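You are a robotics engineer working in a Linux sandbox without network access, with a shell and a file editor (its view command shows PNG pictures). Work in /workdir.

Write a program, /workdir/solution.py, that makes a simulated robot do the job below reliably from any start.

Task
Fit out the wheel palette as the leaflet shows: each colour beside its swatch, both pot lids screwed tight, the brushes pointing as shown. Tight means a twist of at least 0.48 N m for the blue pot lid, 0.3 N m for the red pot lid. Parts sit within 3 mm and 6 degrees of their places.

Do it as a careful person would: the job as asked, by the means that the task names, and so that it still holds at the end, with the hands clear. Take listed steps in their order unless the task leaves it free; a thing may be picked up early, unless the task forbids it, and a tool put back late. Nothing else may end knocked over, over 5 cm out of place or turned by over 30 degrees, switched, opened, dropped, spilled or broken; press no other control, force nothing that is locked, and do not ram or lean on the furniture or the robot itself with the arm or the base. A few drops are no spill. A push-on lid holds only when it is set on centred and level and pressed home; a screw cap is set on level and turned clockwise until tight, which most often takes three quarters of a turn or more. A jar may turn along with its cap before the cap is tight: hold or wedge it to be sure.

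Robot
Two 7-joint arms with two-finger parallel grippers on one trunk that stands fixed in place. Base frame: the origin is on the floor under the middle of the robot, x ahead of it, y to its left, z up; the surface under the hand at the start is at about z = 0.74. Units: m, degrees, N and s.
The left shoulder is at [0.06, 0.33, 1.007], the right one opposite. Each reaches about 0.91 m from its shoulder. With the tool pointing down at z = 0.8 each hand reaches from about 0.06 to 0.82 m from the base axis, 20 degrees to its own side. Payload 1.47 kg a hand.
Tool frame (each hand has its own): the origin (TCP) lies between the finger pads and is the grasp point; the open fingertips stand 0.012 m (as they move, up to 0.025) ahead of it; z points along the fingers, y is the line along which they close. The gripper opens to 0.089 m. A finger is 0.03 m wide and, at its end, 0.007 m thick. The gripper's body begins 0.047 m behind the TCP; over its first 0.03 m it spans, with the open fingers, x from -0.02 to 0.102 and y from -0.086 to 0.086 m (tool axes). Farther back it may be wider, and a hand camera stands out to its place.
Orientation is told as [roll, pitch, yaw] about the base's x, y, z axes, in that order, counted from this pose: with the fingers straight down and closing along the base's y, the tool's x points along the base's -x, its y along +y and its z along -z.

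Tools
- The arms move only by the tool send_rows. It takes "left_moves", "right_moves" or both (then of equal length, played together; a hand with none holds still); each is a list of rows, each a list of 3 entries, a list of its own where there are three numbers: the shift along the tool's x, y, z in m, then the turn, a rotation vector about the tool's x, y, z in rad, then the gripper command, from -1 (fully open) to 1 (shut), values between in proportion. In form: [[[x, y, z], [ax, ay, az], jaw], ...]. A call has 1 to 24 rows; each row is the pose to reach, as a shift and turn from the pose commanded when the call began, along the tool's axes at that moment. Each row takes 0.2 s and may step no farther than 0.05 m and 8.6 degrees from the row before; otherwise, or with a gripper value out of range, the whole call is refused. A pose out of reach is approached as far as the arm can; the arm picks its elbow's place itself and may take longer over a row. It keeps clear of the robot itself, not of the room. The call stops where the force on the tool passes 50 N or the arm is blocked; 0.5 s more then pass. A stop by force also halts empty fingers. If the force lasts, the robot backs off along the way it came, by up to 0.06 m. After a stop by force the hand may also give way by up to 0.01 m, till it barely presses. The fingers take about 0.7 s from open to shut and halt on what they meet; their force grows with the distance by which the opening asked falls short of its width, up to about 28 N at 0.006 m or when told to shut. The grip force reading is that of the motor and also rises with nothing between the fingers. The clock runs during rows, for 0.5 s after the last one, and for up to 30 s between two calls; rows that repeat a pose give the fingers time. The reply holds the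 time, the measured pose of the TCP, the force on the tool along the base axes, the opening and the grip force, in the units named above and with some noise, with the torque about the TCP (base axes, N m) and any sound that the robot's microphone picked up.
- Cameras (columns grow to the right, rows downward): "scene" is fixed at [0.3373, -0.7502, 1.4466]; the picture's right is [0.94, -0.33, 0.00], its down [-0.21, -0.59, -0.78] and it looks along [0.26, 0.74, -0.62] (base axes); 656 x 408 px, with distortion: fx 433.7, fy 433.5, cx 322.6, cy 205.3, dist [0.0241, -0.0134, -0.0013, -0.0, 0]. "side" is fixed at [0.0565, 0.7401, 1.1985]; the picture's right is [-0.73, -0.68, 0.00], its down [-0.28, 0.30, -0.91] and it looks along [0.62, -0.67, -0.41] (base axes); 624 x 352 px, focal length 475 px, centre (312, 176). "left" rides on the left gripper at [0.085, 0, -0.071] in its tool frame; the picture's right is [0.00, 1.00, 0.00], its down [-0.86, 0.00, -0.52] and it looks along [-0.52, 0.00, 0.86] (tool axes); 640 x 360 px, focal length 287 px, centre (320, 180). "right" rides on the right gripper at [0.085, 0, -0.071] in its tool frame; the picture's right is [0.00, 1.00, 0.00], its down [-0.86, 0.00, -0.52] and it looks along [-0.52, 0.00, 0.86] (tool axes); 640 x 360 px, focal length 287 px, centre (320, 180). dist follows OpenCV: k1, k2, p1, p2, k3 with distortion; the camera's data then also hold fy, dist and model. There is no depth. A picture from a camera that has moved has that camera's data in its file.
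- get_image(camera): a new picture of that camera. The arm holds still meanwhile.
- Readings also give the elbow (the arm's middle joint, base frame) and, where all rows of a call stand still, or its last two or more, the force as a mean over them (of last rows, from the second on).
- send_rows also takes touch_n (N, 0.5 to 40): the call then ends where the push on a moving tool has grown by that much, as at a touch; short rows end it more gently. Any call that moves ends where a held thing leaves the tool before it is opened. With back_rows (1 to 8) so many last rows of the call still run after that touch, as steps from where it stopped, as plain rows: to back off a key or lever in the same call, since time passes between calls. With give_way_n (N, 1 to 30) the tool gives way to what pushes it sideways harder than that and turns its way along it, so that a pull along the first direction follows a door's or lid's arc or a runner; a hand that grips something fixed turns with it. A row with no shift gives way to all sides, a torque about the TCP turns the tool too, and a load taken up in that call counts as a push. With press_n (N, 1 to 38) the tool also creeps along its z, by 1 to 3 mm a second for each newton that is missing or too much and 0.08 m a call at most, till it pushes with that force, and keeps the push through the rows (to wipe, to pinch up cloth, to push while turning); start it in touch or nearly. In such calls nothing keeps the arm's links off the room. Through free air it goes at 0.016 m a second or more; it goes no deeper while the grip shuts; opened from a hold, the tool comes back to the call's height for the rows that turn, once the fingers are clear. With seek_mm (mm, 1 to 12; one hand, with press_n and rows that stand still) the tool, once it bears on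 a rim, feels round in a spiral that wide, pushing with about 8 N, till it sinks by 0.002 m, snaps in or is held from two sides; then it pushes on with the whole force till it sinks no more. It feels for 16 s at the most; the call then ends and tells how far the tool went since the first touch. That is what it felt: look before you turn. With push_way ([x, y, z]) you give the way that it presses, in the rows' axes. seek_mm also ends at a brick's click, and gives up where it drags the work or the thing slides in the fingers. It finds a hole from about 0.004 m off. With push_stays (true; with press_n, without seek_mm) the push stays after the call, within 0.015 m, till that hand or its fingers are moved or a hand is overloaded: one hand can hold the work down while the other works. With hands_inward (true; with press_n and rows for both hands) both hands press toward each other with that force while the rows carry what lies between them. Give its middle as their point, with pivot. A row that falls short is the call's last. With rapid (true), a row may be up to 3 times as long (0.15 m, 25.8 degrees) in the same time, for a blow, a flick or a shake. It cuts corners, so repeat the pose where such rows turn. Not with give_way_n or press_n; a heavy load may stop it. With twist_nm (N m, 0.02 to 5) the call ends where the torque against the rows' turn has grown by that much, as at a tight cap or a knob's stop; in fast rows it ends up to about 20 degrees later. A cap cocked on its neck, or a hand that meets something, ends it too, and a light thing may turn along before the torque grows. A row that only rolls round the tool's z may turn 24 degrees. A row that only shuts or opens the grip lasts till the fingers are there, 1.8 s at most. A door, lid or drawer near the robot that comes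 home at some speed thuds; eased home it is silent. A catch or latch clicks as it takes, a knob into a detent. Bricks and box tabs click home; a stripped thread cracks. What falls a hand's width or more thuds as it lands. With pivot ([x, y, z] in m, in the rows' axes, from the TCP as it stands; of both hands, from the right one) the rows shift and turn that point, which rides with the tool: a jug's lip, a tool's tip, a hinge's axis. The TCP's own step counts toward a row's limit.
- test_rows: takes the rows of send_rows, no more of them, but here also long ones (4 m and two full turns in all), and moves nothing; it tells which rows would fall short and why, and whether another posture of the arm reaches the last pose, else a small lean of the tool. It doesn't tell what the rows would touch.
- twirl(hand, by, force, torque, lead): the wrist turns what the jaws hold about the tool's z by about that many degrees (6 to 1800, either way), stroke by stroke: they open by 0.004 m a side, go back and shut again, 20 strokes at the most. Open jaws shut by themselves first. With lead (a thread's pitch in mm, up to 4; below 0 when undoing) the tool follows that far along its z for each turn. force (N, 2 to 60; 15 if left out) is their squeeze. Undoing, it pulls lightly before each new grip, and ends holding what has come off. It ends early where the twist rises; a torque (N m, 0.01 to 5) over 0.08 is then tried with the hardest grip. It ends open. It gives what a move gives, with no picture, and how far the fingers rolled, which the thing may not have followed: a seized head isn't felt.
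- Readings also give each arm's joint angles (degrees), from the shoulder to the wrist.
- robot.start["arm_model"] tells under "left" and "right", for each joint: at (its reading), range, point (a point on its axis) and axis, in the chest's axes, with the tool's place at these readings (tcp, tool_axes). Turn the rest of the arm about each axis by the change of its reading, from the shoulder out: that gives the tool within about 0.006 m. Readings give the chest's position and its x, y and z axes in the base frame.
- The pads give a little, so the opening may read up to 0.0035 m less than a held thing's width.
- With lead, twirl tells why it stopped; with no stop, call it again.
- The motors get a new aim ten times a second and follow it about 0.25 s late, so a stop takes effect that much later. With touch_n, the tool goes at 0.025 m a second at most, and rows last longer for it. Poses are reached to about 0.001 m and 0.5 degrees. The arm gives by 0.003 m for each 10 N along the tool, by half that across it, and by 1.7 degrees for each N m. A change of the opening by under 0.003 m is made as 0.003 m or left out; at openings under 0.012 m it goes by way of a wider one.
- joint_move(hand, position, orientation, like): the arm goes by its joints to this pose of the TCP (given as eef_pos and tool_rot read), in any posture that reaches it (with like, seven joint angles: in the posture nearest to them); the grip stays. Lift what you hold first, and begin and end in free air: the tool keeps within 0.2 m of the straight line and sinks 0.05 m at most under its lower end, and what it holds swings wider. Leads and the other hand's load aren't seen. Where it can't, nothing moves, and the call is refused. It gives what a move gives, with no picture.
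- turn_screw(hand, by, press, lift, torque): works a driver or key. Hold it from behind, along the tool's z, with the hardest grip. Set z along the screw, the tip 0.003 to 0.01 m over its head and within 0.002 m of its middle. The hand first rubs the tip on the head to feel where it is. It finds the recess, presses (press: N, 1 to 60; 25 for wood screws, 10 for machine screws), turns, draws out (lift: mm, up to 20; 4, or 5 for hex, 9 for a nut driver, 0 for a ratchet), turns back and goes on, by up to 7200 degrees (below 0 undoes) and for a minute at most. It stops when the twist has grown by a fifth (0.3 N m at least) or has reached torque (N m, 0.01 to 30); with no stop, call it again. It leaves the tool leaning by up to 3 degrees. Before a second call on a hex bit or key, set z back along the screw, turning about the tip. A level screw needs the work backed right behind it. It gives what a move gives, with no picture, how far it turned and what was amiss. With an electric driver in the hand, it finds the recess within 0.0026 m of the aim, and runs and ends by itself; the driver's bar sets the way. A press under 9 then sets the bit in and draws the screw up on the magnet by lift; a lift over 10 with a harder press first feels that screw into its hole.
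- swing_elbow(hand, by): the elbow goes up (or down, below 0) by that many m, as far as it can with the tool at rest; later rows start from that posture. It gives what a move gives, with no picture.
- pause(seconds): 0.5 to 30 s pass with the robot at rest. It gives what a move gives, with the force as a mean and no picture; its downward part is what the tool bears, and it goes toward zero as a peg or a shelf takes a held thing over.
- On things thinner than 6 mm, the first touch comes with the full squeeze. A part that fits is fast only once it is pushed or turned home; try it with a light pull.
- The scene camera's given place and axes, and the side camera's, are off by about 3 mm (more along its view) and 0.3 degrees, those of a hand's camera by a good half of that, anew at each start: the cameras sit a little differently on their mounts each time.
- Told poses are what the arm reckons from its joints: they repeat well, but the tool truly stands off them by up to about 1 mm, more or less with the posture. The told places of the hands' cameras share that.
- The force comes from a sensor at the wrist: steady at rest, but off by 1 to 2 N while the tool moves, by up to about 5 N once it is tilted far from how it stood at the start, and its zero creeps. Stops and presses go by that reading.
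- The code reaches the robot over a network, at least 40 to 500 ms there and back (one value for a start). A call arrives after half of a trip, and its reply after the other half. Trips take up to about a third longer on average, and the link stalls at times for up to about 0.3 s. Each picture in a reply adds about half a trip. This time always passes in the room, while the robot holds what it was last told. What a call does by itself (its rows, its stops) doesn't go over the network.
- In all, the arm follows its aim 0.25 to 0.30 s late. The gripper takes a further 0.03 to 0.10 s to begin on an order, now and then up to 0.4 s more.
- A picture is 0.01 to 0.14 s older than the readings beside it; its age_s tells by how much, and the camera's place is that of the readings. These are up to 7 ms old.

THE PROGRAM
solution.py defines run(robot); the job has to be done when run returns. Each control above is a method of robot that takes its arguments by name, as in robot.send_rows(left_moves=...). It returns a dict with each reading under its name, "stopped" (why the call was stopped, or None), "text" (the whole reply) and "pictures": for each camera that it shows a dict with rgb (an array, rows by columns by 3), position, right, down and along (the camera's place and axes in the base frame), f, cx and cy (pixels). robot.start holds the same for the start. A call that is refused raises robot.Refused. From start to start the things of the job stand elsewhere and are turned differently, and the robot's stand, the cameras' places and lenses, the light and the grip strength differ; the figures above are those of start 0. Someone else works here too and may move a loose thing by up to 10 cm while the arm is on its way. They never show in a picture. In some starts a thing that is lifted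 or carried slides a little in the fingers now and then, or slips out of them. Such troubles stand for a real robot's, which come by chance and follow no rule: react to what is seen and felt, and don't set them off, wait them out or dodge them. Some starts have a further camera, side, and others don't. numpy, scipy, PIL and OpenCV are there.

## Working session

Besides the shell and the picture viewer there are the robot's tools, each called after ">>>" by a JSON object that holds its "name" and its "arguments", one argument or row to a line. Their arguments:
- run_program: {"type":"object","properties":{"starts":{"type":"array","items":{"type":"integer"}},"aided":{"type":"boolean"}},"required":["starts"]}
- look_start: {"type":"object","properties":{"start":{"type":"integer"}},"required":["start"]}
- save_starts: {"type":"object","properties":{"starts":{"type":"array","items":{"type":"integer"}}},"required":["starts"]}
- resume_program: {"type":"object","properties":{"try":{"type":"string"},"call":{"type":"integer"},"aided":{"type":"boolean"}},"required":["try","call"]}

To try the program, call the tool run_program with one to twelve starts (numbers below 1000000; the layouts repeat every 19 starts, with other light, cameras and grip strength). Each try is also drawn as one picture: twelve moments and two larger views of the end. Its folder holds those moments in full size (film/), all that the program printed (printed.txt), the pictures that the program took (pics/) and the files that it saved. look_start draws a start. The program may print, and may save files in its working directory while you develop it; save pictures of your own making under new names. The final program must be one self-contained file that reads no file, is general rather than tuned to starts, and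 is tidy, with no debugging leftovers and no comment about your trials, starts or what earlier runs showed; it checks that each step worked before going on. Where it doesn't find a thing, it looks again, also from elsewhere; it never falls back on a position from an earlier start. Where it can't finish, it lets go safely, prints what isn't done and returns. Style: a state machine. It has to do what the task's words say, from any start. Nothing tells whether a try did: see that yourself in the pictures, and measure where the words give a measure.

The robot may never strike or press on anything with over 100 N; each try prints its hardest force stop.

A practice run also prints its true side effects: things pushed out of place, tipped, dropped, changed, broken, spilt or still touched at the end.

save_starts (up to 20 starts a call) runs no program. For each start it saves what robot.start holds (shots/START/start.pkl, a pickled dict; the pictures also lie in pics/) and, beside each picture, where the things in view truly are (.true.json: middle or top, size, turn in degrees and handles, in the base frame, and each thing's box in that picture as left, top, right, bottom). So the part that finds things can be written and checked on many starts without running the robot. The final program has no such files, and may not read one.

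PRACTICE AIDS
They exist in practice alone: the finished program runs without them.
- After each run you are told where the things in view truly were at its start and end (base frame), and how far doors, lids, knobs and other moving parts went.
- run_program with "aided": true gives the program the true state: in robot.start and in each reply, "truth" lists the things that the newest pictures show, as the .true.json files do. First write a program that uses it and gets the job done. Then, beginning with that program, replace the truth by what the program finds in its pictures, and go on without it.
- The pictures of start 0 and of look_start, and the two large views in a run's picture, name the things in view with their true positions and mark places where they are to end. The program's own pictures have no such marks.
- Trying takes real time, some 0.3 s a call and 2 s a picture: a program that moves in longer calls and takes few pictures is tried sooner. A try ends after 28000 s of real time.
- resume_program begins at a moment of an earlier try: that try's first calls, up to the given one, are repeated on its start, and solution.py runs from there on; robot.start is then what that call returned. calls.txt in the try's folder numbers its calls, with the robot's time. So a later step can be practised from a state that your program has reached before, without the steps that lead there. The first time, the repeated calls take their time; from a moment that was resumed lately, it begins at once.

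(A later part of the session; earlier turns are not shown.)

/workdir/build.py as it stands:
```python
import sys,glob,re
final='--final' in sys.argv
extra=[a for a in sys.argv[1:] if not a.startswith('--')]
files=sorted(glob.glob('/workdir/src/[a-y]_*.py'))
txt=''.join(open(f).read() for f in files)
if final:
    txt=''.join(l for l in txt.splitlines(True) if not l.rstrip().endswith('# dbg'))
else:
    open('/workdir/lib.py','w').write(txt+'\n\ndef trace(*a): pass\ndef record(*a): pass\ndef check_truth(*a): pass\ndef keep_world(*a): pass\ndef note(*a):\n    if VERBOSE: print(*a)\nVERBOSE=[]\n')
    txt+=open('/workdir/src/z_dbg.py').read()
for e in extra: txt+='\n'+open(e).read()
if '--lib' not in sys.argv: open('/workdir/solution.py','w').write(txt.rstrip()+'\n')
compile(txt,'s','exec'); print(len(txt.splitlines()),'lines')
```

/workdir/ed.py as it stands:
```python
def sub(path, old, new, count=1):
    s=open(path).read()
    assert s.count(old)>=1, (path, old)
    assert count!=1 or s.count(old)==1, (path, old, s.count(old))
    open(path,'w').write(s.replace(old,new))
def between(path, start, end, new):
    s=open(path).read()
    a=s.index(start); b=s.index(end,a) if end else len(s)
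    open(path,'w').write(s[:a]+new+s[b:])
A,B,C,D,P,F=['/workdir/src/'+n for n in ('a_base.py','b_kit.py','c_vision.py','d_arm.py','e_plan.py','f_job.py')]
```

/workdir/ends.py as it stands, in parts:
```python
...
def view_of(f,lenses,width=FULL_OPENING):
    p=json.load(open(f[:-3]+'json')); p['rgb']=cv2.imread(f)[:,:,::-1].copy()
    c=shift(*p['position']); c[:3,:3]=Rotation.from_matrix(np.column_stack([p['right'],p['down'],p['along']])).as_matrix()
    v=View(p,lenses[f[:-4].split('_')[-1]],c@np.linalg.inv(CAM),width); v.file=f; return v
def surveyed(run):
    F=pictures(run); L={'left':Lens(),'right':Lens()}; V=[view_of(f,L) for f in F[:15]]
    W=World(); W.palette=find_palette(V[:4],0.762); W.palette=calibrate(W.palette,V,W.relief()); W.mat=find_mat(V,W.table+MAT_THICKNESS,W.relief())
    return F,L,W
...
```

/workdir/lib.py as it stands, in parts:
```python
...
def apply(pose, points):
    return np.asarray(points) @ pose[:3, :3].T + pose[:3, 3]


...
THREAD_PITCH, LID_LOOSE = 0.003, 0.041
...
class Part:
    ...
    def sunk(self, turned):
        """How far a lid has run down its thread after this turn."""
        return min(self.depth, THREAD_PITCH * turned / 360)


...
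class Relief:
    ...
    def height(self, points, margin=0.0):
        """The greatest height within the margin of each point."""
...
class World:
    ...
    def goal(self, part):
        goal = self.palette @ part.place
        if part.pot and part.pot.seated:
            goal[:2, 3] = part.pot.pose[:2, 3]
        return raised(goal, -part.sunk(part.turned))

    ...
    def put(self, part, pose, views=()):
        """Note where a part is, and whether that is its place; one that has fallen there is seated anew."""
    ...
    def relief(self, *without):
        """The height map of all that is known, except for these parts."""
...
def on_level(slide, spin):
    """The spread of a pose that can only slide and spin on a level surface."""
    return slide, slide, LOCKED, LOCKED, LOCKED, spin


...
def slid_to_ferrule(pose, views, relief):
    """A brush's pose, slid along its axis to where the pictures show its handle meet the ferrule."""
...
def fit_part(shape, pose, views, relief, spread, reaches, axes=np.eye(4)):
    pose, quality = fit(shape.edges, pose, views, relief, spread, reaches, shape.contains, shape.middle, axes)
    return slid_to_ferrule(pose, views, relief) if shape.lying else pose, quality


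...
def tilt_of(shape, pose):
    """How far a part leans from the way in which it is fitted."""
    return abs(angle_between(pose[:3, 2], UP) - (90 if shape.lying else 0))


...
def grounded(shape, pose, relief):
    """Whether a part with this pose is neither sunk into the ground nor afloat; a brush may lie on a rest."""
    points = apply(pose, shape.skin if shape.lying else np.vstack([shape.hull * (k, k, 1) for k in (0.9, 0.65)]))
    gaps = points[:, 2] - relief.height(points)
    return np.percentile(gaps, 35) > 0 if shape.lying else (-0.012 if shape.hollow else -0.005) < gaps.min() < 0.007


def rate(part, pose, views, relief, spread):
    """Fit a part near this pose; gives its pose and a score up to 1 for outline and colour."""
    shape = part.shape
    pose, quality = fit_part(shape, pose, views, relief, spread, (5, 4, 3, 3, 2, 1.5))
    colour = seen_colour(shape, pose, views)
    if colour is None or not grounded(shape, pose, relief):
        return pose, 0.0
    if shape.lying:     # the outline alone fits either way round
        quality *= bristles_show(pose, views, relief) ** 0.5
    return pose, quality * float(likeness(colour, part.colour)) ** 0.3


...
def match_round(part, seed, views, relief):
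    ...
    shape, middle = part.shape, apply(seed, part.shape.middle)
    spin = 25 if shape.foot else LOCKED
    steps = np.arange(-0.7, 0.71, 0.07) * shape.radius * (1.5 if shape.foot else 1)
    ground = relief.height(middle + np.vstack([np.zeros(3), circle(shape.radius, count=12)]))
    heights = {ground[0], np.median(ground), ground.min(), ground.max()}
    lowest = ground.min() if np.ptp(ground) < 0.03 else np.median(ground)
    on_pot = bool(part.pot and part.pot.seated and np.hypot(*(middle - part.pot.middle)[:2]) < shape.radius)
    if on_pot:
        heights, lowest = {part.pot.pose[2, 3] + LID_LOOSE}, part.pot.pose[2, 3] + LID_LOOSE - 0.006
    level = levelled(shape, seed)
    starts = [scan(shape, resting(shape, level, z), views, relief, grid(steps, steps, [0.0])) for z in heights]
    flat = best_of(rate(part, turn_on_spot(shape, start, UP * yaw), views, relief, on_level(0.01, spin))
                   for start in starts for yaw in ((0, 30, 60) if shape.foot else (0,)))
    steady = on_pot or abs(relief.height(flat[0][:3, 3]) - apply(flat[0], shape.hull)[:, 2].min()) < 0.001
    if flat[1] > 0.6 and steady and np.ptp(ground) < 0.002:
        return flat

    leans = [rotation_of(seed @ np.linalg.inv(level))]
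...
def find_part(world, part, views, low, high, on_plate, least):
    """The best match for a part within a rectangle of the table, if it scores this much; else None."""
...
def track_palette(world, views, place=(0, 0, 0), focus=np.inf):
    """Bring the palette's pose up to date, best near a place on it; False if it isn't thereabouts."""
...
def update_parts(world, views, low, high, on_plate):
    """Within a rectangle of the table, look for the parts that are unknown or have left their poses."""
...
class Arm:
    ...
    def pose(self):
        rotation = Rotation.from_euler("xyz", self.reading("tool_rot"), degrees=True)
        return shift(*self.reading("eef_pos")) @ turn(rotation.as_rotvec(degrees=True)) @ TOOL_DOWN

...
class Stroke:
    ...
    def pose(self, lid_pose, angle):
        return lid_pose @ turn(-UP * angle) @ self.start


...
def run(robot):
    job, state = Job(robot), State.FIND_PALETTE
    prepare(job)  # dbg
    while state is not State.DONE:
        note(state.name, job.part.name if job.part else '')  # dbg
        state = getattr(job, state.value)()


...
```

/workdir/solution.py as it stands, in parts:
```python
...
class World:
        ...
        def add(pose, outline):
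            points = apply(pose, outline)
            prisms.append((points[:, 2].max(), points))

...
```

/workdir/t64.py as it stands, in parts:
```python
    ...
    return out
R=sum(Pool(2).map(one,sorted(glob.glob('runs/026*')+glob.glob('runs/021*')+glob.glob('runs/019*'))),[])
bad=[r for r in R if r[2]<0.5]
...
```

View /workdir/v/m.png

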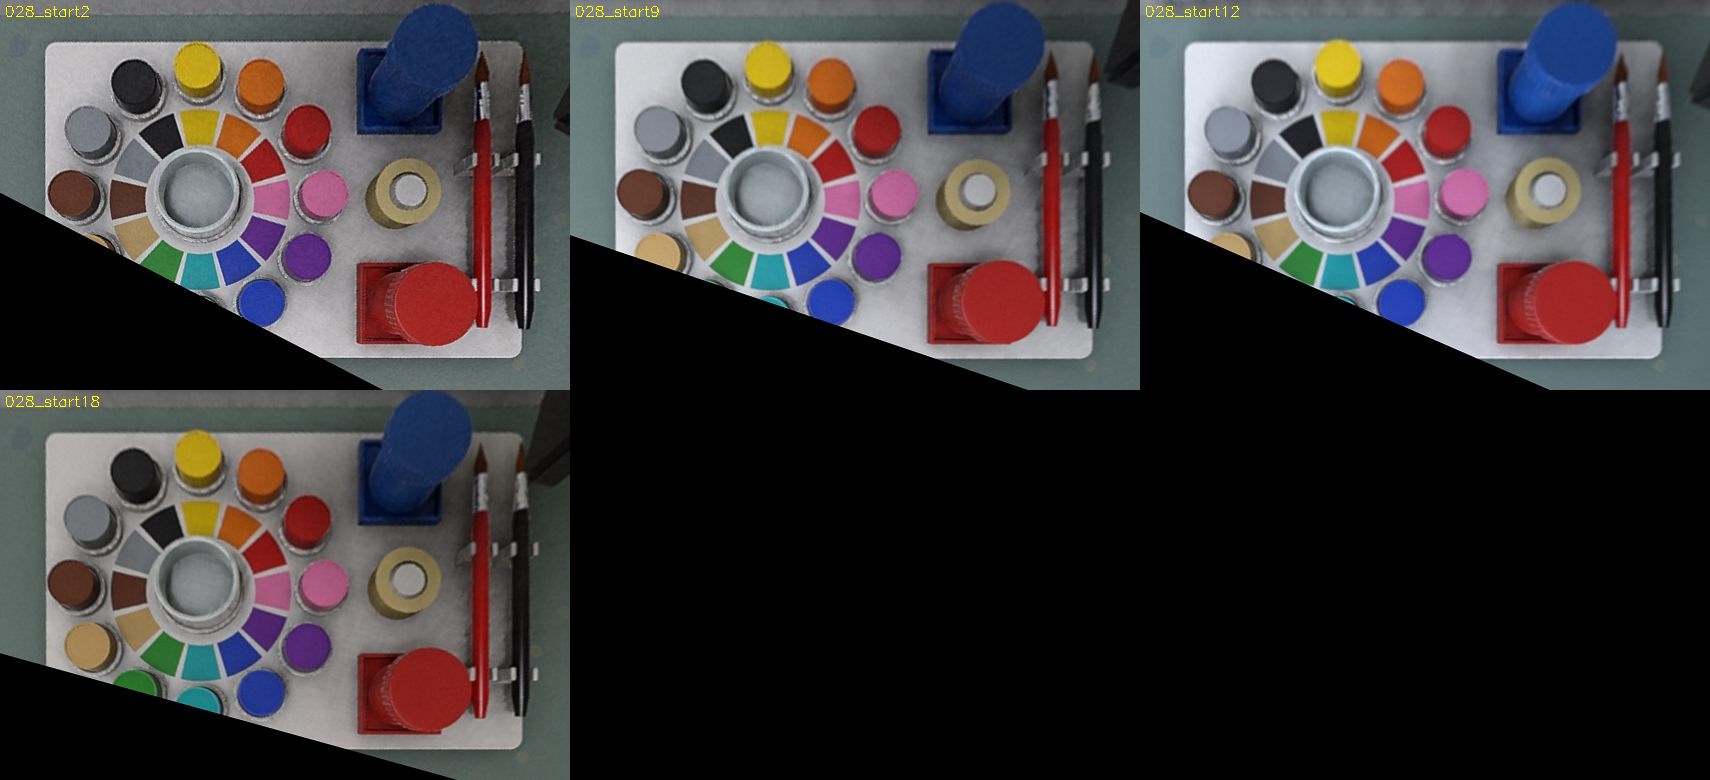

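```bash
cd /workdir && for s in 9 18; do awk '/^GRASP (red|black) brush/{b=""; p=1} p{b=b"\n"$0} p&&/^SEARCH/{print b; p=0} /^CARRY/{p=0}' runs/028_start$s/trace.txt | cut -c1-260; done; grep -h -B12 -A1 '^GRASP red brush' runs/028_start9/trace.txt | grep 'plan\|ferrule\|sight' | tail -14
```

```text
GRASP red brush
   1294.0 r n3 [0.6113, -0.2299, 0.8281] [-0.1, -0.5, -179.9] miss [-0.   0.4 -0.2] 0.3 F[-0.1, -0.6, 0.6] M[0.08, -0.01, -0.02] w0.0195 0.0 st0.491 j6 49.7/49 j7 17.8/10 j5 -11.6 J -7 28 19   
   1296.1 r n2 [0.6124, -0.2288, 0.8004] [-0.1, -0.4, -179.8] miss [1.1 1.5 2.8] 0.2 F[-0.3, 1.4, 4.0] M[0.03, 0.02, -0.02] w0.0192 0.0 st0.489 j6 46.1/45 j7 18.6/10 j5 -12.8 J -6 31 18 {'touch_n': 5.0}  
SEARCH red brush

GRASP black brush
   1227.1 r n3 [0.6659, -0.2023, 0.8285] [0.0, -0.8, -180.0] miss [ 0.5 -0.3  0.4] 0.2 F[-0.3, -0.2, 0.4] M[0.02, 0.0, 0.01] w0.0205 0.0 st0.551 j6 56.8/56 j7 18.5/12 j5 -11.3 J 0 39 15   
   1229.3 r n2 [0.6662, -0.2022, 0.8024] [-0.1, -0.5, -180.0] miss [ 0.8 -0.2  6.6] 0.2 F[-0.1, -0.9, 1.3] M[0.11, 0.05, -0.01] w0.0205 0.1 st0.547 j6 53.4/53 j7 18.7/12 j5 -11.7 J 0 41 15 {'touch_n': 5.0} stopped in row 2 (right hand): the force on the tool c
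SEARCH black brush
      ferrule -0.2 peak 0.085 median 0.014 n 4
   plan right 1 0.3 [0, 0]
      ferrule 0.0 peak 0.094 median 0.009 n 1
   sight red brush 0.67 [0.1 0.1] 0.8
      ferrule 0.0 peak 0.094 median 0.009 n 2
      ferrule 7.0 peak 0.028 median 0.023 n 2
      ferrule 0.0 peak 0.093 median 0.009 n 2
   plan right 1 2.0 [0, 0]
      ferrule 0.0 peak 0.081 median 0.010 n 1
   sight red brush 0.61 [ 0.7 -0. ] 0.6
      ferrule -0.2 peak 0.085 median 0.017 n 4
      ferrule 2.2 peak 0.012 median 0.011 n 4
      ferrule -0.2 peak 0.085 median 0.017 n 4
   plan right 1 6.0 [16, 15]
```

```bash
cd /workdir && cat > e84.py <<'EOF'
from ed import *
sub(C,'''        heights, lowest = {part.pot.pose[2, 3] + LID_LOOSE}, part.pot.pose[2, 3] + LID_LOOSE - 0.006
''','''        neck = part.pot.pose[2, 3] + LID_LOOSE
        heights, lowest = {neck - part.sunk(part.turned)}, neck - 0.006
''')
sub(C,'''    shape = part.shape
    spread = on_level(0.002, 3 if''','''    shape = part.shape
    if part.pot and part.seated and not part.turned:     # a lid that lies cocked on its pot still fits fairly well
        least = 0.5
    spread = on_level(0.002, 3 if''')
sub(C,'''    points = apply(pose, shape.skin if shape.lying else np.vstack([shape.hull * (k, k, 1) for k in (0.9, 0.65)]))
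    gaps = points[:, 2] - relief.height(points)
    return np.percentile(gaps, 35) > 0 if shape.lying else (-0.012 if shape.hollow else -0.005) < gaps.min() < 0.007
''','''    points = apply(pose, shape.skin if shape.lying else np.vstack([shape.hull * (k, k, 1) for k in (0.9, 0.65)]))
    gaps, deepest = points[:, 2] - relief.height(points), 0.012 if shape.hollow else 0.005
    return np.percentile(gaps, 35) > 0 if shape.lying else -deepest < gaps.min() < 0.007
''')
sub(C,'''    return slid_to_ferrule(pose, views, relief) if shape.lying else pose, quality
''','''    return (slid_to_ferrule(pose, views, relief) if shape.lying else pose), quality
''')
EOF
python e84.py && python build.py --lib && export OMP_NUM_THREADS=1 OPENBLAS_NUM_THREADS=1 && cat > t65.py <<'EOF'
from ends import *
import lib
def one(run):
    """the search on lids that are tight on their pots, and on the hollow parts at the start"""
    F,L,W=surveyed(run); out=[]
    V=[view_of(f,L) for f in F[:15]]
    update_parts(W,V,W.mat[:2,3]-(.36,.52),W.mat[:2,3]+(.24,.52),False)
    line=run[5:]+' missing '+str([p.name for p in W.parts if p.pose is None])+' '+' '.join(f"{p.name[:3]} {tilt_of(p.shape,p.pose):.0f}/{p.score:.2f}" for p in W.parts if p.shape.hollow and p.pose is not None)
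    S=[view_of(f,L) for f in F[-3:]]
    for _ in range(2):
        for p in W.parts: p.turned=540*bool(p.torque); p.tumbled=False; W.put(p,W.goal(p))
        track_palette(W,S)
    for p in W.parts:
        if p.shape.hollow:
            c=p.middle; f=find_part(W,p,S,c[:2]-.17,c[:2]+.17,True,0.5)
            if f is None: line+=f' | {p.name} none'
            else: W.put(p,f); line+=f' | {p.name} {int(p.seated)} {p.score:.2f}'; p.turned=540*bool(p.torque); W.put(p,W.goal(p))
    return line
for l in Pool(2).map(one,sorted(glob.glob('runs/026*')+glob.glob('runs/028*'))): print(l)
EOF
time python t65.py; grep -h -A8 '^CHECK .* lid' runs/021*/trace.txt runs/024*/trace.txt runs/027*/trace.txt| grep 'sight' | awk '{print $4}' | sort -n | head -8 | tr '\n' ' '
```

```text
1986 lines
026_start101 missing [] red 0/0.75 blu 0/0.79 tap 14/0.76 | red lid 1 0.64 | blue lid 1 0.61 | tape roll 1 0.77
026_start102 missing [] red 0/0.74 blu 0/0.78 tap 20/0.84 | red lid 1 0.64 | blue lid 1 0.59 | tape roll 1 0.76
026_start103 missing [] red 0/0.79 blu 0/0.77 tap 13/0.84 | red lid 1 0.59 | blue lid 1 0.55 | tape roll 1 0.77
026_start104 missing [] red 0/0.70 blu 0/0.79 tap 0/0.80 | red lid none | blue lid 1 0.54 | tape roll 1 0.75
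026_start105 missing [] red 0/0.82 blu 0/0.79 tap 0/0.84 | red lid 1 0.65 | blue lid 1 0.64 | tape roll 1 0.81
026_start106 missing [] red 0/0.70 blu 0/0.70 tap 0/0.77 | red lid 1 0.60 | blue lid 1 0.65 | tape roll 1 0.75
026_start107 missing [] red 0/0.74 blu 0/0.78 tap 0/0.82 | red lid 1 0.73 | blue lid 1 0.59 | tape roll 1 0.79
026_start108 missing [] red 0/0.80 blu 0/0.77 tap 19/0.79 | red lid 1 0.64 | blue lid 1 0.53 | tape roll 1 0.71
026_start109 missing [] red 0/0.81 blu 0/0.76 tap 0/0.85 | red lid 1 0.67 | blue lid 1 0.59 | tape roll 1 0.81
026_start110 missing [] red 0/0.72 blu 0/0.80 tap 0/0.78 | red lid 1 0.63 | blue lid 1 0.62 | tape roll 1 0.74
026_start111 missing [] red 0/0.81 blu 0/0.75 tap 0/0.77 | red lid 1 0.59 | blue lid 1 0.67 | tape roll 1 0.72
026_start112 missing [] red 0/0.77 blu 0/0.76 tap 0/0.84 | red lid 1 0.68 | blue lid 1 0.63 | tape roll 1 0.75
028_start12 missing [] red 0/0.73 blu 0/0.76 tap 0/0.78 | red lid 1 0.62 | blue lid 1 0.59 | tape roll 1 0.71
028_start18 missing [] red 0/0.70 blu 0/0.70 tap 0/0.79 | red lid 1 0.65 | blue lid 1 0.53 | tape roll 1 0.77
028_start2 missing [] red 0/0.77 blu 0/0.79 tap 22/0.84 | red lid 1 0.69 | blue lid 1 0.60 | tape roll 1 0.81
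028_start9 missing [] red 0/0.74 blu 0/0.75 tap 0/0.76 | red lid 1 0.68 | blue lid 1 0.55 | tape roll 1 0.77
0.35 0.63 0.63 0.64 0.64 0.64 0.65 0.65 
real	4m58.832s
user	9m30.467s
sys	0m1.296s
```

```bash
cd /workdir && python build.py --final && cp -r src old/src_v12 && awk 'length>120{print FILENAME": "FNR}' solution.py; grep -n 'dbg\|note(\|trace(\|record(\|check_truth\|keep_world\|truth\|open(\|prepare' solution.py; python - <<'EOF'
import ast,collections,re
src=open('/workdir/solution.py').read(); t=ast.parse(src)
loads=collections.Counter()
for n in ast.walk(t):
    if isinstance(n,ast.Name) and isinstance(n.ctx,ast.Load): loads[n.id]+=1
    if isinstance(n,ast.Attribute) and isinstance(n.ctx,ast.Load): loads[n.attr]+=1
defs=set()
for n in ast.walk(t):
    if isinstance(n,(ast.FunctionDef,ast.ClassDef)): defs.add(n.name)
    if isinstance(n,ast.Name) and isinstance(n.ctx,ast.Store): defs.add(n.id)
    if isinstance(n,ast.Attribute) and isinstance(n.ctx,ast.Store): defs.add(n.attr)
    if isinstance(n,ast.alias): defs.add((n.asname or n.name))
    if isinstance(n,ast.arg): defs.add(n.arg)
print('unused',sorted(d for d in defs if not loads[d] and f'"{d}"' not in src))
import builtins
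print('undefined',sorted({n.id for n in ast.walk(t) if isinstance(n,ast.Name) and isinstance(n.ctx,ast.Load)}-defs-set(dir(builtins))))
EOF
grep -n '#' solution.py | cut -c1-150 | grep -iv -- '-----' | wc -l
```

```text
1902 lines
unused ['_', '__init__', '__post_init__', 'run']
undefined []
64
```

>>> {"name": "run_program", "arguments": {
  "starts": [113,114,115,116,117,118,119,120,121,122,123,124]
}}

```text
start 113: the program ran to its end; ended at 965 s after 544 calls; force stops 0; side effects: none; picture: runs/029_start113/film.png
truly, at the start (base frame, m): wheel palette middle [0.673, -0.05, 0.765], turned -90.0 degrees; green colour cake middle [0.426, 0.047, 0.748], turned -113.0 degrees; pink colour cake middle [0.43, 0.121, 0.748], turned 54.0 degrees; black colour cake middle [0.484, 0.323, 0.753], turned -3.0 degrees; yellow colour cake middle [0.613, 0.305, 0.756], turned 90.0 degrees; blue colour cake middle [0.625, 0.214, 0.756], turned -25.0 degrees; brown colour cake middle [0.729, 0.19, 0.756], turned 80.0 degrees; red colour cake middle [0.692, 0.354, 0.753], turned -110.0 degrees; grey colour cake middle [0.683, 0.239, 0.756], turned 90.0 degrees; teal colour cake middle [0.811, 0.342, 0.756], turned 64.0 degrees; orange colour cake middle [0.753, 0.305, 0.756], turned 90.0 degrees; beige colour cake middle [0.78, 0.248, 0.756], turned -60.0 degrees; purple colour cake middle [0.8, 0.19, 0.756], turned -120.0 degrees; mixing cup middle [0.778, -0.41, 0.759], turned 90.0 degrees; masking tape roll middle [0.674, -0.498, 0.749], turned 159.0 degrees; blue water pot middle [0.778, -0.263, 0.77], turned -90.0 degrees
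truly, at the end (base frame, m): wheel palette middle [0.673, -0.05, 0.765], turned -90.0 degrees; green colour cake middle [0.601, 0.049, 0.77], turned -124.0 degrees; pink colour cake middle [0.673, -0.075, 0.77], turned 64.0 degrees; black colour cake middle [0.745, 0.05, 0.77], turned 115.0 degrees; yellow colour cake middle [0.756, 0.008, 0.77], turned 125.0 degrees; blue colour cake middle [0.601, -0.034, 0.77], turned 10.0 degrees; brown colour cake middle [0.673, 0.091, 0.77], turned 30.0 degrees; red colour cake middle [0.714, -0.064, 0.77], turned 168.0 degrees; grey colour cake middle [0.714, 0.08, 0.77], turned 150.0 degrees; teal colour cake middle [0.59, 0.008, 0.77], turned -26.0 degrees; orange colour cake middle [0.745, -0.033, 0.77], turned 115.0 degrees; beige colour cake middle [0.631, 0.08, 0.77], turned -176.0 degrees; purple colour cake middle [0.631, -0.064, 0.77], turned -119.0 degrees; mixing cup middle [0.673, 0.009, 0.773], turned 95.0 degrees; masking tape roll middle [0.673, -0.128, 0.771], turned -167.0 degrees; blue water pot middle [0.745, -0.128, 0.784], turned -91.0 degrees
The palette is fitted out.

start 114: the program ran to its end; ended at 821 s after 468 calls; force stops 0; side effects: none; picture: runs/029_start114/film.png
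truly, at the start (base frame, m): wheel palette middle [0.623, 0.0, 0.765], turned -90.0 degrees; green colour cake middle [0.464, 0.387, 0.756], turned -77.0 degrees; pink colour cake middle [0.385, 0.2, 0.748], turned -1.0 degrees; black colour cake middle [0.465, 0.301, 0.756], turned -41.0 degrees; yellow colour cake middle [0.582, 0.39, 0.756], turned -34.0 degrees; blue colour cake middle [0.578, 0.284, 0.756], turned -94.0 degrees; brown colour cake middle [0.572, 0.199, 0.756], turned 35.0 degrees; red colour cake middle [0.759, 0.277, 0.756], turned 159.0 degrees; grey colour cake middle [0.633, 0.289, 0.756], turned 90.0 degrees; teal colour cake middle [0.65, 0.336, 0.756], turned -114.0 degrees; orange colour cake middle [0.687, 0.402, 0.754], turned 148.0 degrees; beige colour cake middle [0.686, 0.249, 0.756], turned 62.0 degrees; purple colour cake middle [0.739, 0.404, 0.753], turned 170.0 degrees; mixing cup middle [0.693, -0.394, 0.759], turned 113.0 degrees; masking tape roll middle [0.457, -0.121, 0.757], turned -173.0 degrees; blue water pot middle [0.728, -0.213, 0.77], turned -90.0 degrees
truly, at the end (base frame, m): wheel palette middle [0.623, 0.0, 0.765], turned -90.0 degrees; green colour cake middle [0.551, 0.1, 0.77], turned -113.0 degrees; pink colour cake middle [0.623, -0.024, 0.77], turned -1.0 degrees; black colour cake middle [0.695, 0.1, 0.77], turned -46.0 degrees; yellow colour cake middle [0.706, 0.059, 0.77], turned -64.0 degrees; blue colour cake middle [0.551, 0.017, 0.77], turned -69.0 degrees; brown colour cake middle [0.623, 0.142, 0.77], turned 45.0 degrees; red colour cake middle [0.665, -0.014, 0.77], turned 144.0 degrees; grey colour cake middle [0.665, 0.13, 0.77], turned 120.0 degrees; teal colour cake middle [0.54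, 0.059, 0.77], turned -123.0 degrees; orange colour cake middle [0.695, 0.017, 0.77], turned -9.0 degrees; beige colour cake middle [0.582, 0.13, 0.77], turned 37.0 degrees; purple colour cake middle [0.581, -0.014, 0.77], turned 96.0 degrees; mixing cup middle [0.623, 0.059, 0.773], turned 153.0 degrees; masking tape roll middle [0.624, -0.078, 0.771], turned -178.0 degrees; blue water pot middle [0.695, -0.078, 0.784], turned -91.0 degrees
The palette is fitted out.

start 115: the program ran to its end; ended at 1046 s after 498 calls; force stops 0; side effects: none; picture: runs/029_start115/film.png
truly, at the start (base frame, m): wheel palette middle [0.623, -0.05, 0.765], turned -90.0 degrees; green colour cake middle [0.35, 0.052, 0.748], turned -154.0 degrees; pink colour cake middle [0.435, 0.266, 0.753], turned -123.0 degrees; black colour cake middle [0.436, 0.204, 0.754], turned -144.0 degrees; yellow colour cake middle [0.618, 0.291, 0.756], turned 159.0 degrees; blue colour cake middle [0.685, 0.311, 0.756], turned -98.0 degrees; brown colour cake middle [0.563, 0.173, 0.756], turned 90.0 degrees; red colour cake middle [0.737, 0.328, 0.756], turned 111.0 degrees; grey colour cake middle [0.643, 0.203, 0.756], turned -164.0 degrees; teal colour cake middle [0.7, 0.186, 0.756], turned 24.0 degrees; orange colour cake middle [0.77, 0.271, 0.753], turned 9.0 degrees; beige colour cake middle [0.72, 0.237, 0.756], turned -180.0 degrees; purple colour cake middle [0.755, 0.19, 0.756], turned 82.0 degrees; mixing cup middle [0.73, -0.427, 0.759], turned -109.0 degrees; masking tape roll middle [0.599, -0.461, 0.753], turned 8.0 degrees; blue water pot middle [0.728, -0.263, 0.77], turned -90.0 degrees
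truly, at the end (base frame, m): wheel palette middle [0.623, -0.049, 0.765], turned -90.0 degrees; green colour cake middle [0.552, 0.05, 0.77], turned -169.0 degrees; pink colour cake middle [0.623, -0.074, 0.77], turned -144.0 degrees; black colour cake middle [0.695, 0.05, 0.77], turned 85.0 degrees; yellow colour cake middle [0.706, 0.008, 0.77], turned -136.0 degrees; blue colour cake middle [0.551, -0.033, 0.77], turned -77.0 degrees; brown colour cake middle [0.623, 0.092, 0.77], turned 95.0 degrees; red colour cake middle [0.665, -0.063, 0.77], turned 150.0 degrees; grey colour cake middle [0.665, 0.08, 0.77], turned -134.0 degrees; teal colour cake middle [0.54, 0.009, 0.77], turned 29.0 degrees; orange colour cake middle [0.695, -0.033, 0.77], turned -88.0 degrees; beige colour cake middle [0.582, 0.08, 0.77], turned 160.0 degrees; purple colour cake middle [0.582, -0.063, 0.77], turned 138.0 degrees; mixing cup middle [0.623, 0.009, 0.773], turned -68.0 degrees; masking tape roll middle [0.623, -0.127, 0.771], turned 48.0 degrees; blue water pot middle [0.695, -0.127, 0.784], turned -91.0 degrees
The palette is fitted out.

start 116: the program ran to its end; ended at 929 s after 516 calls; force stops 0; side effects: none; picture: runs/029_start116/film.png
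truly, at the start (base frame, m): wheel palette middle [0.62, -0.197, 0.765], turned -90.0 degrees; green colour cake middle [0.459, 0.03, 0.756], turned 30.0 degrees; pink colour cake middle [0.514, 0.115, 0.756], turned 129.0 degrees; black colour cake middle [0.478, -0.051, 0.756], turned -17.0 degrees; yellow colour cake middle [0.576, 0.189, 0.756], turned -123.0 degrees; blue colour cake middle [0.745, 0.091, 0.756], turned -81.0 degrees; brown colour cake middle [0.678, 0.109, 0.756], turned 56.0 degrees; red colour cake middle [0.58, 0.074, 0.756], turned -6.0 degrees; grey colour cake middle [0.651, 0.177, 0.756], turned 103.0 degrees; teal colour cake middle [0.649, 0.042, 0.756], turned 84.0 degrees; orange colour cake middle [0.765, 0.154, 0.753], turned -14.0 degrees; beige colour cake middle [0.706, 0.171, 0.756], turned -134.0 degrees; purple colour cake middle [0.698, 0.026, 0.756], turned 90.0 degrees; mixing cup middle [0.727, -0.557, 0.759], turned 90.0 degrees; masking tape roll middle [0.437, -0.392, 0.756], turned -125.0 degrees; blue water pot middle [0.726, -0.41, 0.77], turned -90.0 degrees
truly, at the end (base frame, m): wheel palette middle [0.62, -0.197, 0.765], turned -90.0 degrees; green colour cake middle [0.548, -0.098, 0.77], turned 16.0 degrees; pink colour cake middle [0.62, -0.222, 0.77], turned 36.0 degrees; black colour cake middle [0.691, -0.097, 0.77], turned -52.0 degrees; yellow colour cake middle [0.702, -0.138, 0.77], turned -67.0 degrees; blue colour cake middle [0.548, -0.181, 0.77], turned -139.0 degrees; brown colour cake middle [0.618, -0.057, 0.77], turned 16.0 degrees; red colour cake middle [0.662, -0.211, 0.77], turned -71.0 degrees; grey colour cake middle [0.66, -0.067, 0.77], turned 173.0 degrees; teal colour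 cake middle [0.536, -0.14, 0.77], turned 100.0 degrees; orange colour cake middle [0.692, -0.181, 0.77], turned -125.0 degrees; beige colour cake middle [0.577, -0.068, 0.77], turned -159.0 degrees; purple colour cake middle [0.579, -0.212, 0.77], turned 176.0 degrees; mixing cup middle [0.619, -0.139, 0.773], turned 86.0 degrees; masking tape roll middle [0.621, -0.276, 0.771], turned 12.0 degrees; blue water pot middle [0.692, -0.275, 0.784], turned -91.0 degrees
The palette is fitted out.

start 117: the program ran to its end; ended at 860 s after 481 calls; force stops 0; side effects: none; picture: runs/029_start117/film.png
truly, at the start (base frame, m): wheel palette middle [0.623, -0.05, 0.765], turned -90.0 degrees; green colour cake middle [0.33, 0.052, 0.748], turned -99.0 degrees; pink colour cake middle [0.379, 0.123, 0.748], turned -158.0 degrees; black colour cake middle [0.483, -0.122, 0.756], turned 105.0 degrees; yellow colour cake middle [0.651, 0.267, 0.756], turned 75.0 degrees; blue colour cake middle [0.563, 0.239, 0.756], turned 90.0 degrees; brown colour cake middle [0.574, 0.148, 0.756], turned 99.0 degrees; red colour cake middle [0.759, 0.277, 0.756], turned -25.0 degrees; grey colour cake middle [0.608, 0.218, 0.756], turned 7.0 degrees; teal colour cake middle [0.707, 0.284, 0.756], turned 66.0 degrees; orange colour cake middle [0.683, 0.188, 0.756], turned 85.0 degrees; beige colour cake middle [0.642, 0.353, 0.753], turned -102.0 degrees; purple colour cake middle [0.749, 0.211, 0.756], turned -179.0 degrees; mixing cup middle [0.728, -0.41, 0.759], turned 90.0 degrees; masking tape roll middle [0.428, -0.243, 0.754], turned -2.0 degrees; blue water pot middle [0.728, -0.263, 0.77], turned -90.0 degrees
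truly, at the end (base frame, m): wheel palette middle [0.622, -0.05, 0.765], turned -90.0 degrees; green colour cake middle [0.55, 0.05, 0.77], turned -115.0 degrees; pink colour cake middle [0.622, -0.074, 0.77], turned -153.0 degrees; black colour cake middle [0.694, 0.049, 0.77], turned 155.0 degrees; yellow colour cake middle [0.705, 0.008, 0.77], turned 145.0 degrees; blue colour cake middle [0.551, -0.034, 0.77], turned 120.0 degrees; brown colour cake middle [0.622, 0.091, 0.77], turned 54.0 degrees; red colour cake middle [0.664, -0.064, 0.77], turned -10.0 degrees; grey colour cake middle [0.664, 0.08, 0.77], turned 38.0 degrees; teal colour cake middle [0.539, 0.008, 0.77], turned 60.0 degrees; orange colour cake middle [0.694, -0.034, 0.77], turned 161.0 degrees; beige colour cake middle [0.581, 0.08, 0.77], turned -145.0 degrees; purple colour cake middle [0.581, -0.064, 0.77], turned 131.0 degrees; mixing cup middle [0.622, 0.009, 0.773], turned 125.0 degrees; masking tape roll middle [0.623, -0.127, 0.771], turned 127.0 degrees; blue water pot middle [0.694, -0.128, 0.784], turned -91.0 degrees
The palette is fitted out.

start 118: the program ran to its end; ended at 1125 s after 586 calls; force stops 0; side effects: none; picture: runs/029_start118/film.png
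truly, at the start (base frame, m): wheel palette middle [0.623, -0.2, 0.765], turned -90.0 degrees; green colour cake middle [0.544, 0.158, 0.756], turned -111.0 degrees; pink colour cake middle [0.468, -0.019, 0.756], turned 23.0 degrees; black colour cake middle [0.359, 0.171, 0.748], turned 122.0 degrees; yellow colour cake middle [0.667, 0.096, 0.756], turned -130.0 degrees; blue colour cake middle [0.563, 0.089, 0.756], turned 90.0 degrees; brown colour cake middle [0.563, 0.023, 0.756], turned 90.0 degrees; red colour cake middle [0.685, 0.203, 0.753], turned 136.0 degrees; grey colour cake middle [0.755, 0.201, 0.754], turned 130.0 degrees; teal colour cake middle [0.659, 0.038, 0.756], turned -3.0 degrees; orange colour cake middle [0.619, 0.167, 0.756], turned -40.0 degrees; beige colour cake middle [0.726, 0.103, 0.756], turned 118.0 degrees; purple colour cake middle [0.742, 0.026, 0.756], turned 131.0 degrees; mixing cup middle [0.728, -0.56, 0.759], turned 90.0 degrees; masking tape roll middle [0.613, -0.578, 0.757], turned 133.0 degrees; blue water pot middle [0.728, -0.413, 0.77], turned -90.0 degrees
truly, at the end (base frame, m): wheel palette middle [0.623, -0.2, 0.765], turned -90.0 degrees; green colour cake middle [0.552, -0.1, 0.77], turned -130.0 degrees; pink colour cake middle [0.624, -0.225, 0.77], turned -62.0 degrees; black colour cake middle [0.695, -0.101, 0.77], turned 82.0 degrees; yellow colour cake middle [0.706, -0.142, 0.77], turned -81.0 degrees; blue colour cake middle [0.552, -0.183, 0.77], turned 58.0 degrees; brown colour cake middle [0.624, -0.059, 0.77], turned 85.0 degrees; red colour cake middle [0.665, -0.213, 0.77], turned -175.0 degrees; grey colour cake middle [0.665, -0.07, 0.77], turned 7.0 degrees; teal colour cake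 middle [0.54, -0.142, 0.77], turned 18.0 degrees; orange colour cake middle [0.696, -0.183, 0.77], turned 11.0 degrees; beige colour cake middle [0.582, -0.07, 0.77], turned 103.0 degrees; purple colour cake middle [0.582, -0.214, 0.77], turned 108.0 degrees; mixing cup middle [0.623, -0.142, 0.773], turned -149.0 degrees; masking tape roll middle [0.623, -0.277, 0.771], turned 164.0 degrees; blue water pot middle [0.695, -0.278, 0.784], turned -91.0 degrees
The palette is fitted out.

start 119: the program ran to its end; ended at 895 s after 486 calls; force stops 0; side effects: none; picture: runs/029_start119/film.png
truly, at the start (base frame, m): wheel palette middle [0.623, -0.05, 0.765], turned -90.0 degrees; green colour cake middle [0.459, 0.193, 0.756], turned -20.0 degrees; pink colour cake middle [0.437, 0.312, 0.754], turned -92.0 degrees; black colour cake middle [0.357, 0.056, 0.748], turned 140.0 degrees; yellow colour cake middle [0.58, 0.166, 0.756], turned -91.0 degrees; blue colour cake middle [0.577, 0.312, 0.756], turned -169.0 degrees; brown colour cake middle [0.77, 0.233, 0.753], turned 140.0 degrees; red colour cake middle [0.622, 0.242, 0.756], turned -98.0 degrees; grey colour cake middle [0.7, 0.319, 0.756], turned 33.0 degrees; teal colour cake middle [0.633, 0.173, 0.756], turned 90.0 degrees; orange colour cake middle [0.57, 0.255, 0.756], turned 46.0 degrees; beige colour cake middle [0.693, 0.268, 0.756], turned 81.0 degrees; purple colour cake middle [0.692, 0.196, 0.756], turned 132.0 degrees; mixing cup middle [0.728, -0.41, 0.759], turned 90.0 degrees; masking tape roll middle [0.451, -0.4, 0.757], turned 178.0 degrees; blue water pot middle [0.728, -0.263, 0.77], turned -90.0 degrees
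truly, at the end (base frame, m): wheel palette middle [0.623, -0.049, 0.765], turned -90.0 degrees; green colour cake middle [0.552, 0.05, 0.77], turned -30.0 degrees; pink colour cake middle [0.624, -0.074, 0.77], turned -113.0 degrees; black colour cake middle [0.695, 0.051, 0.77], turned 174.0 degrees; yellow colour cake middle [0.707, 0.009, 0.77], turned -10.0 degrees; blue colour cake middle [0.551, -0.032, 0.77], turned -148.0 degrees; brown colour cake middle [0.624, 0.092, 0.77], turned 135.0 degrees; red colour cake middle [0.665, -0.063, 0.77], turned -47.0 degrees; grey colour cake middle [0.665, 0.081, 0.77], turned 53.0 degrees; teal colour cake middle [0.54, 0.008, 0.77], turned 95.0 degrees; orange colour cake middle [0.695, -0.033, 0.77], turned 122.0 degrees; beige colour cake middle [0.582, 0.08, 0.77], turned 57.0 degrees; purple colour cake middle [0.582, -0.064, 0.77], turned 82.0 degrees; mixing cup middle [0.624, 0.009, 0.773], turned 126.0 degrees; masking tape roll middle [0.624, -0.127, 0.771], turned -152.0 degrees; blue water pot middle [0.695, -0.127, 0.784], turned -91.0 degrees
The palette is fitted out.

start 120: the program ran to its end; ended at 857 s after 491 calls; force stops 0; side effects: none; picture: runs/029_start120/film.png
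truly, at the start (base frame, m): wheel palette middle [0.626, 0.008, 0.765], turned -90.0 degrees; green colour cake middle [0.448, 0.258, 0.756], turned -5.0 degrees; pink colour cake middle [0.512, 0.346, 0.756], turned -120.0 degrees; black colour cake middle [0.454, 0.165, 0.756], turned -167.0 degrees; yellow colour cake middle [0.752, 0.389, 0.756], turned -20.0 degrees; blue colour cake middle [0.59, 0.282, 0.756], turned 8.0 degrees; brown colour cake middle [0.567, 0.231, 0.756], turned 90.0 degrees; red colour cake middle [0.695, 0.302, 0.756], turned 92.0 degrees; grey colour cake middle [0.636, 0.308, 0.756], turned 89.0 degrees; teal colour cake middle [0.665, 0.245, 0.756], turned 132.0 degrees; orange colour cake middle [0.697, 0.39, 0.756], turned -103.0 degrees; beige colour cake middle [0.593, 0.357, 0.756], turned 179.0 degrees; purple colour cake middle [0.726, 0.244, 0.756], turned 91.0 degrees; mixing cup middle [0.729, -0.353, 0.759], turned 90.0 degrees; masking tape roll middle [0.43, -0.161, 0.754], turned -30.0 degrees; blue water pot middle [0.73, -0.206, 0.77], turned -90.0 degrees
truly, at the end (base frame, m): wheel palette middle [0.625, 0.008, 0.765], turned -90.0 degrees; green colour cake middle [0.554, 0.108, 0.77], turned -20.0 degrees; pink colour cake middle [0.625, -0.017, 0.77], turned -147.0 degrees; black colour cake middle [0.698, 0.107, 0.77], turned -152.0 degrees; yellow colour cake middle [0.709, 0.066, 0.77], turned -66.0 degrees; blue colour cake middle [0.554, 0.025, 0.77], turned 33.0 degrees; brown colour cake middle [0.626, 0.149, 0.77], turned 35.0 degrees; red colour cake middle [0.667, -0.006, 0.77], turned 67.0 degrees; grey colour cake middle [0.667, 0.137, 0.77], turned 54.0 degrees; teal colour cake middle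 [0.543, 0.067, 0.77], turned 132.0 degrees; orange colour cake middle [0.697, 0.025, 0.77], turned -84.0 degrees; beige colour cake middle [0.585, 0.138, 0.77], turned 144.0 degrees; purple colour cake middle [0.584, -0.005, 0.77], turned 34.0 degrees; mixing cup middle [0.626, 0.067, 0.773], turned 144.0 degrees; masking tape roll middle [0.625, -0.069, 0.771], turned 63.0 degrees; blue water pot middle [0.697, -0.07, 0.784], turned -92.0 degrees
The palette is fitted out.

start 121: the program ran to its end; ended at 957 s after 502 calls; force stops 0; side effects: none; picture: runs/029_start121/film.png
truly, at the start (base frame, m): wheel palette middle [0.623, -0.1, 0.765], turned -90.0 degrees; green colour cake middle [0.381, 0.045, 0.748], turned 83.0 degrees; pink colour cake middle [0.384, 0.204, 0.748], turned -101.0 degrees; black colour cake middle [0.435, 0.208, 0.753], turned 149.0 degrees; yellow colour cake middle [0.617, 0.285, 0.756], turned 65.0 degrees; blue colour cake middle [0.581, 0.216, 0.756], turned -141.0 degrees; brown colour cake middle [0.769, 0.225, 0.754], turned 81.0 degrees; red colour cake middle [0.753, 0.139, 0.756], turned 138.0 degrees; grey colour cake middle [0.584, 0.142, 0.756], turned -94.0 degrees; teal colour cake middle [0.712, 0.226, 0.756], turned 83.0 degrees; orange colour cake middle [0.644, 0.209, 0.756], turned -153.0 degrees; beige colour cake middle [0.696, 0.168, 0.756], turned -90.0 degrees; purple colour cake middle [0.633, 0.157, 0.756], turned -3.0 degrees; mixing cup middle [0.72, -0.49, 0.759], turned 36.0 degrees; masking tape roll middle [0.437, -0.281, 0.755], turned -47.0 degrees; blue water pot middle [0.728, -0.313, 0.77], turned -90.0 degrees
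truly, at the end (base frame, m): wheel palette middle [0.623, -0.099, 0.765], turned -90.0 degrees; green colour cake middle [0.551, 0.001, 0.77], turned 68.0 degrees; pink colour cake middle [0.623, -0.123, 0.77], turned -100.0 degrees; black colour cake middle [0.695, 0.001, 0.77], turned 42.0 degrees; yellow colour cake middle [0.707, -0.041, 0.77], turned 106.0 degrees; blue colour cake middle [0.552, -0.082, 0.77], turned -111.0 degrees; brown colour cake middle [0.624, 0.042, 0.77], turned -50.0 degrees; red colour cake middle [0.665, -0.113, 0.77], turned 103.0 degrees; grey colour cake middle [0.665, 0.031, 0.77], turned -54.0 degrees; teal colour cake middle [0.541, -0.041, 0.77], turned 81.0 degrees; orange colour cake middle [0.695, -0.083, 0.77], turned -122.0 degrees; beige colour cake middle [0.582, 0.031, 0.77], turned -100.0 degrees; purple colour cake middle [0.582, -0.113, 0.77], turned -48.0 degrees; mixing cup middle [0.624, -0.041, 0.773], turned 76.0 degrees; masking tape roll middle [0.624, -0.177, 0.771], turned 93.0 degrees; blue water pot middle [0.695, -0.177, 0.784], turned -91.0 degrees
The palette is fitted out.

start 122: the program ran to its end; ended at 1172 s after 604 calls; force stops 0; side effects: none; picture: runs/029_start122/film.png
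truly, at the start (base frame, m): wheel palette middle [0.648, -0.041, 0.765], turned 86.0 degrees; green colour cake middle [0.549, 0.353, 0.753], turned 88.0 degrees; pink colour cake middle [0.437, 0.285, 0.754], turned -158.0 degrees; black colour cake middle [0.373, 0.123, 0.748], turned -146.0 degrees; yellow colour cake middle [0.573, 0.253, 0.756], turned -132.0 degrees; blue colour cake middle [0.696, 0.356, 0.752], turned 158.0 degrees; brown colour cake middle [0.563, 0.173, 0.756], turned 90.0 degrees; red colour cake middle [0.772, 0.334, 0.753], turned 99.0 degrees; grey colour cake middle [0.605, 0.316, 0.756], turned 82.0 degrees; teal colour cake middle [0.633, 0.173, 0.756], turned 90.0 degrees; orange colour cake middle [0.755, 0.208, 0.756], turned 100.0 degrees; beige colour cake middle [0.653, 0.295, 0.756], turned 85.0 degrees; purple colour cake middle [0.703, 0.173, 0.756], turned 90.0 degrees; mixing cup middle [0.729, -0.441, 0.759], turned -97.0 degrees; masking tape roll middle [0.426, -0.225, 0.753], turned 164.0 degrees; blue water pot middle [0.728, -0.263, 0.77], turned -90.0 degrees
truly, at the end (base frame, m): wheel palette middle [0.648, -0.04, 0.765], turned 86.0 degrees; green colour cake middle [0.713, -0.145, 0.77], turned 97.0 degrees; pink colour cake middle [0.65, -0.015, 0.77], turned 143.0 degrees; black colour cake middle [0.57, -0.135, 0.77], turned -180.0 degrees; yellow colour cake middle [0.561, -0.093, 0.77], turned -161.0 degrees; blue colour cake middle [0.718, -0.062, 0.77], turned 28.0 degrees; brown colour cake middle [0.638, -0.181, 0.77], turned -169.0 degrees; red colour cake middle [0.607, -0.024, 0.77], turned 23.0 degrees; grey colour cake middle [0.597, -0.168, 0.77], turned 123.0 degrees; teal colour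 cake middle [0.727, -0.104, 0.77], turned 126.0 degrees; orange colour cake middle [0.576, -0.052, 0.77], turned 117.0 degrees; beige colour cake middle [0.681, -0.172, 0.77], turned -9.0 degrees; purple colour cake middle [0.69, -0.029, 0.77], turned 156.0 degrees; mixing cup middle [0.643, -0.099, 0.773], turned -66.0 degrees; masking tape roll middle [0.653, 0.038, 0.771], turned -144.0 degrees; blue water pot middle [0.581, 0.042, 0.784], turned -95.0 degrees
The palette is fitted out.

start 123: the program ran to its end; ended at 1123 s after 578 calls; force stops 0; side effects: none; picture: runs/029_start123/film.png
truly, at the start (base frame, m): wheel palette middle [0.625, -0.105, 0.765], turned -90.0 degrees; green colour cake middle [0.487, 0.284, 0.756], turned 93.0 degrees; pink colour cake middle [0.406, 0.287, 0.748], turned -175.0 degrees; black colour cake middle [0.473, 0.049, 0.756], turned 24.0 degrees; yellow colour cake middle [0.772, 0.208, 0.753], turned 122.0 degrees; blue colour cake middle [0.64, 0.198, 0.756], turned 142.0 degrees; brown colour cake middle [0.575, 0.125, 0.756], turned 128.0 degrees; red colour cake middle [0.773, 0.271, 0.753], turned 8.0 degrees; grey colour cake middle [0.646, 0.274, 0.756], turned -119.0 degrees; teal colour cake middle [0.586, 0.191, 0.756], turned 3.0 degrees; orange colour cake middle [0.709, 0.298, 0.753], turned 71.0 degrees; beige colour cake middle [0.701, 0.195, 0.756], turned -108.0 degrees; purple colour cake middle [0.691, 0.122, 0.756], turned 147.0 degrees; mixing cup middle [0.73, -0.465, 0.759], turned 90.0 degrees; masking tape roll middle [0.664, -0.483, 0.757], turned 80.0 degrees; blue water pot middle [0.73, -0.318, 0.77], turned -90.0 degrees
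truly, at the end (base frame, m): wheel palette middle [0.626, -0.104, 0.765], turned -90.0 degrees; green colour cake middle [0.554, -0.005, 0.77], turned 62.0 degrees; pink colour cake middle [0.626, -0.129, 0.77], turned -90.0 degrees; black colour cake middle [0.698, -0.005, 0.77], turned 104.0 degrees; yellow colour cake middle [0.709, -0.046, 0.77], turned -41.0 degrees; blue colour cake middle [0.553, -0.088, 0.77], turned 122.0 degrees; brown colour cake middle [0.626, 0.036, 0.77], turned 89.0 degrees; red colour cake middle [0.667, -0.118, 0.77], turned -156.0 degrees; grey colour cake middle [0.667, 0.025, 0.77], turned -93.0 degrees; teal colour cake middle [0.543, -0.047, 0.77], turned 8.0 degrees; orange colour cake middle [0.698, -0.088, 0.77], turned -68.0 degrees; beige colour cake middle [0.584, 0.025, 0.77], turned -129.0 degrees; purple colour cake middle [0.584, -0.119, 0.77], turned 107.0 degrees; mixing cup middle [0.625, -0.047, 0.773], turned 120.0 degrees; masking tape roll middle [0.626, -0.182, 0.771], turned 110.0 degrees; blue water pot middle [0.698, -0.183, 0.784], turned -91.0 degrees
The palette is fitted out.

start 124: the program ran to its end; ended at 1118 s after 547 calls; force stops 0; side effects: none; picture: runs/029_start124/film.png
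truly, at the start (base frame, m): wheel palette middle [0.623, -0.1, 0.765], turned -90.0 degrees; green colour cake middle [0.366, 0.077, 0.748], turned -142.0 degrees; pink colour cake middle [0.49, 0.242, 0.756], turned -150.0 degrees; black colour cake middle [0.436, 0.163, 0.754], turned 99.0 degrees; yellow colour cake middle [0.563, 0.255, 0.756], turned 90.0 degrees; blue colour cake middle [0.581, 0.109, 0.756], turned 88.0 degrees; brown colour cake middle [0.752, 0.302, 0.754], turned -7.0 degrees; red colour cake middle [0.744, 0.243, 0.756], turned -16.0 degrees; grey colour cake middle [0.633, 0.189, 0.756], turned 90.0 degrees; teal colour cake middle [0.588, 0.178, 0.756], turned 172.0 degrees; orange colour cake middle [0.688, 0.238, 0.756], turned 38.0 degrees; beige colour cake middle [0.761, 0.186, 0.756], turned 140.0 degrees; purple colour cake middle [0.648, 0.14, 0.756], turned -87.0 degrees; mixing cup middle [0.728, -0.46, 0.759], turned 90.0 degrees; masking tape roll middle [0.627, -0.542, 0.749], turned -77.0 degrees; blue water pot middle [0.728, -0.313, 0.77], turned -90.0 degrees
truly, at the end (base frame, m): wheel palette middle [0.623, -0.099, 0.765], turned -90.0 degrees; green colour cake middle [0.552, 0.0, 0.77], turned -163.0 degrees; pink colour cake middle [0.623, -0.125, 0.77], turned -58.0 degrees; black colour cake middle [0.695, 0.0, 0.77], turned -14.0 degrees; yellow colour cake middle [0.707, -0.041, 0.77], turned 135.0 degrees; blue colour cake middle [0.552, -0.082, 0.77], turned 72.0 degrees; brown colour cake middle [0.623, 0.041, 0.77], turned -81.0 degrees; red colour cake middle [0.665, -0.114, 0.77], turned -5.0 degrees; grey colour cake middle [0.665, 0.031, 0.77], turned 125.0 degrees; teal colour cake middle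 [0.54, -0.041, 0.77], turned -167.0 degrees; orange colour cake middle [0.696, -0.083, 0.77], turned 72.0 degrees; beige colour cake middle [0.583, 0.031, 0.77], turned 10.0 degrees; purple colour cake middle [0.582, -0.113, 0.77], turned -127.0 degrees; mixing cup middle [0.624, -0.041, 0.773], turned 125.0 degrees; masking tape roll middle [0.624, -0.177, 0.771], turned -41.0 degrees; blue water pot middle [0.695, -0.177, 0.784], turned -91.0 degrees
The palette is fitted out.
```

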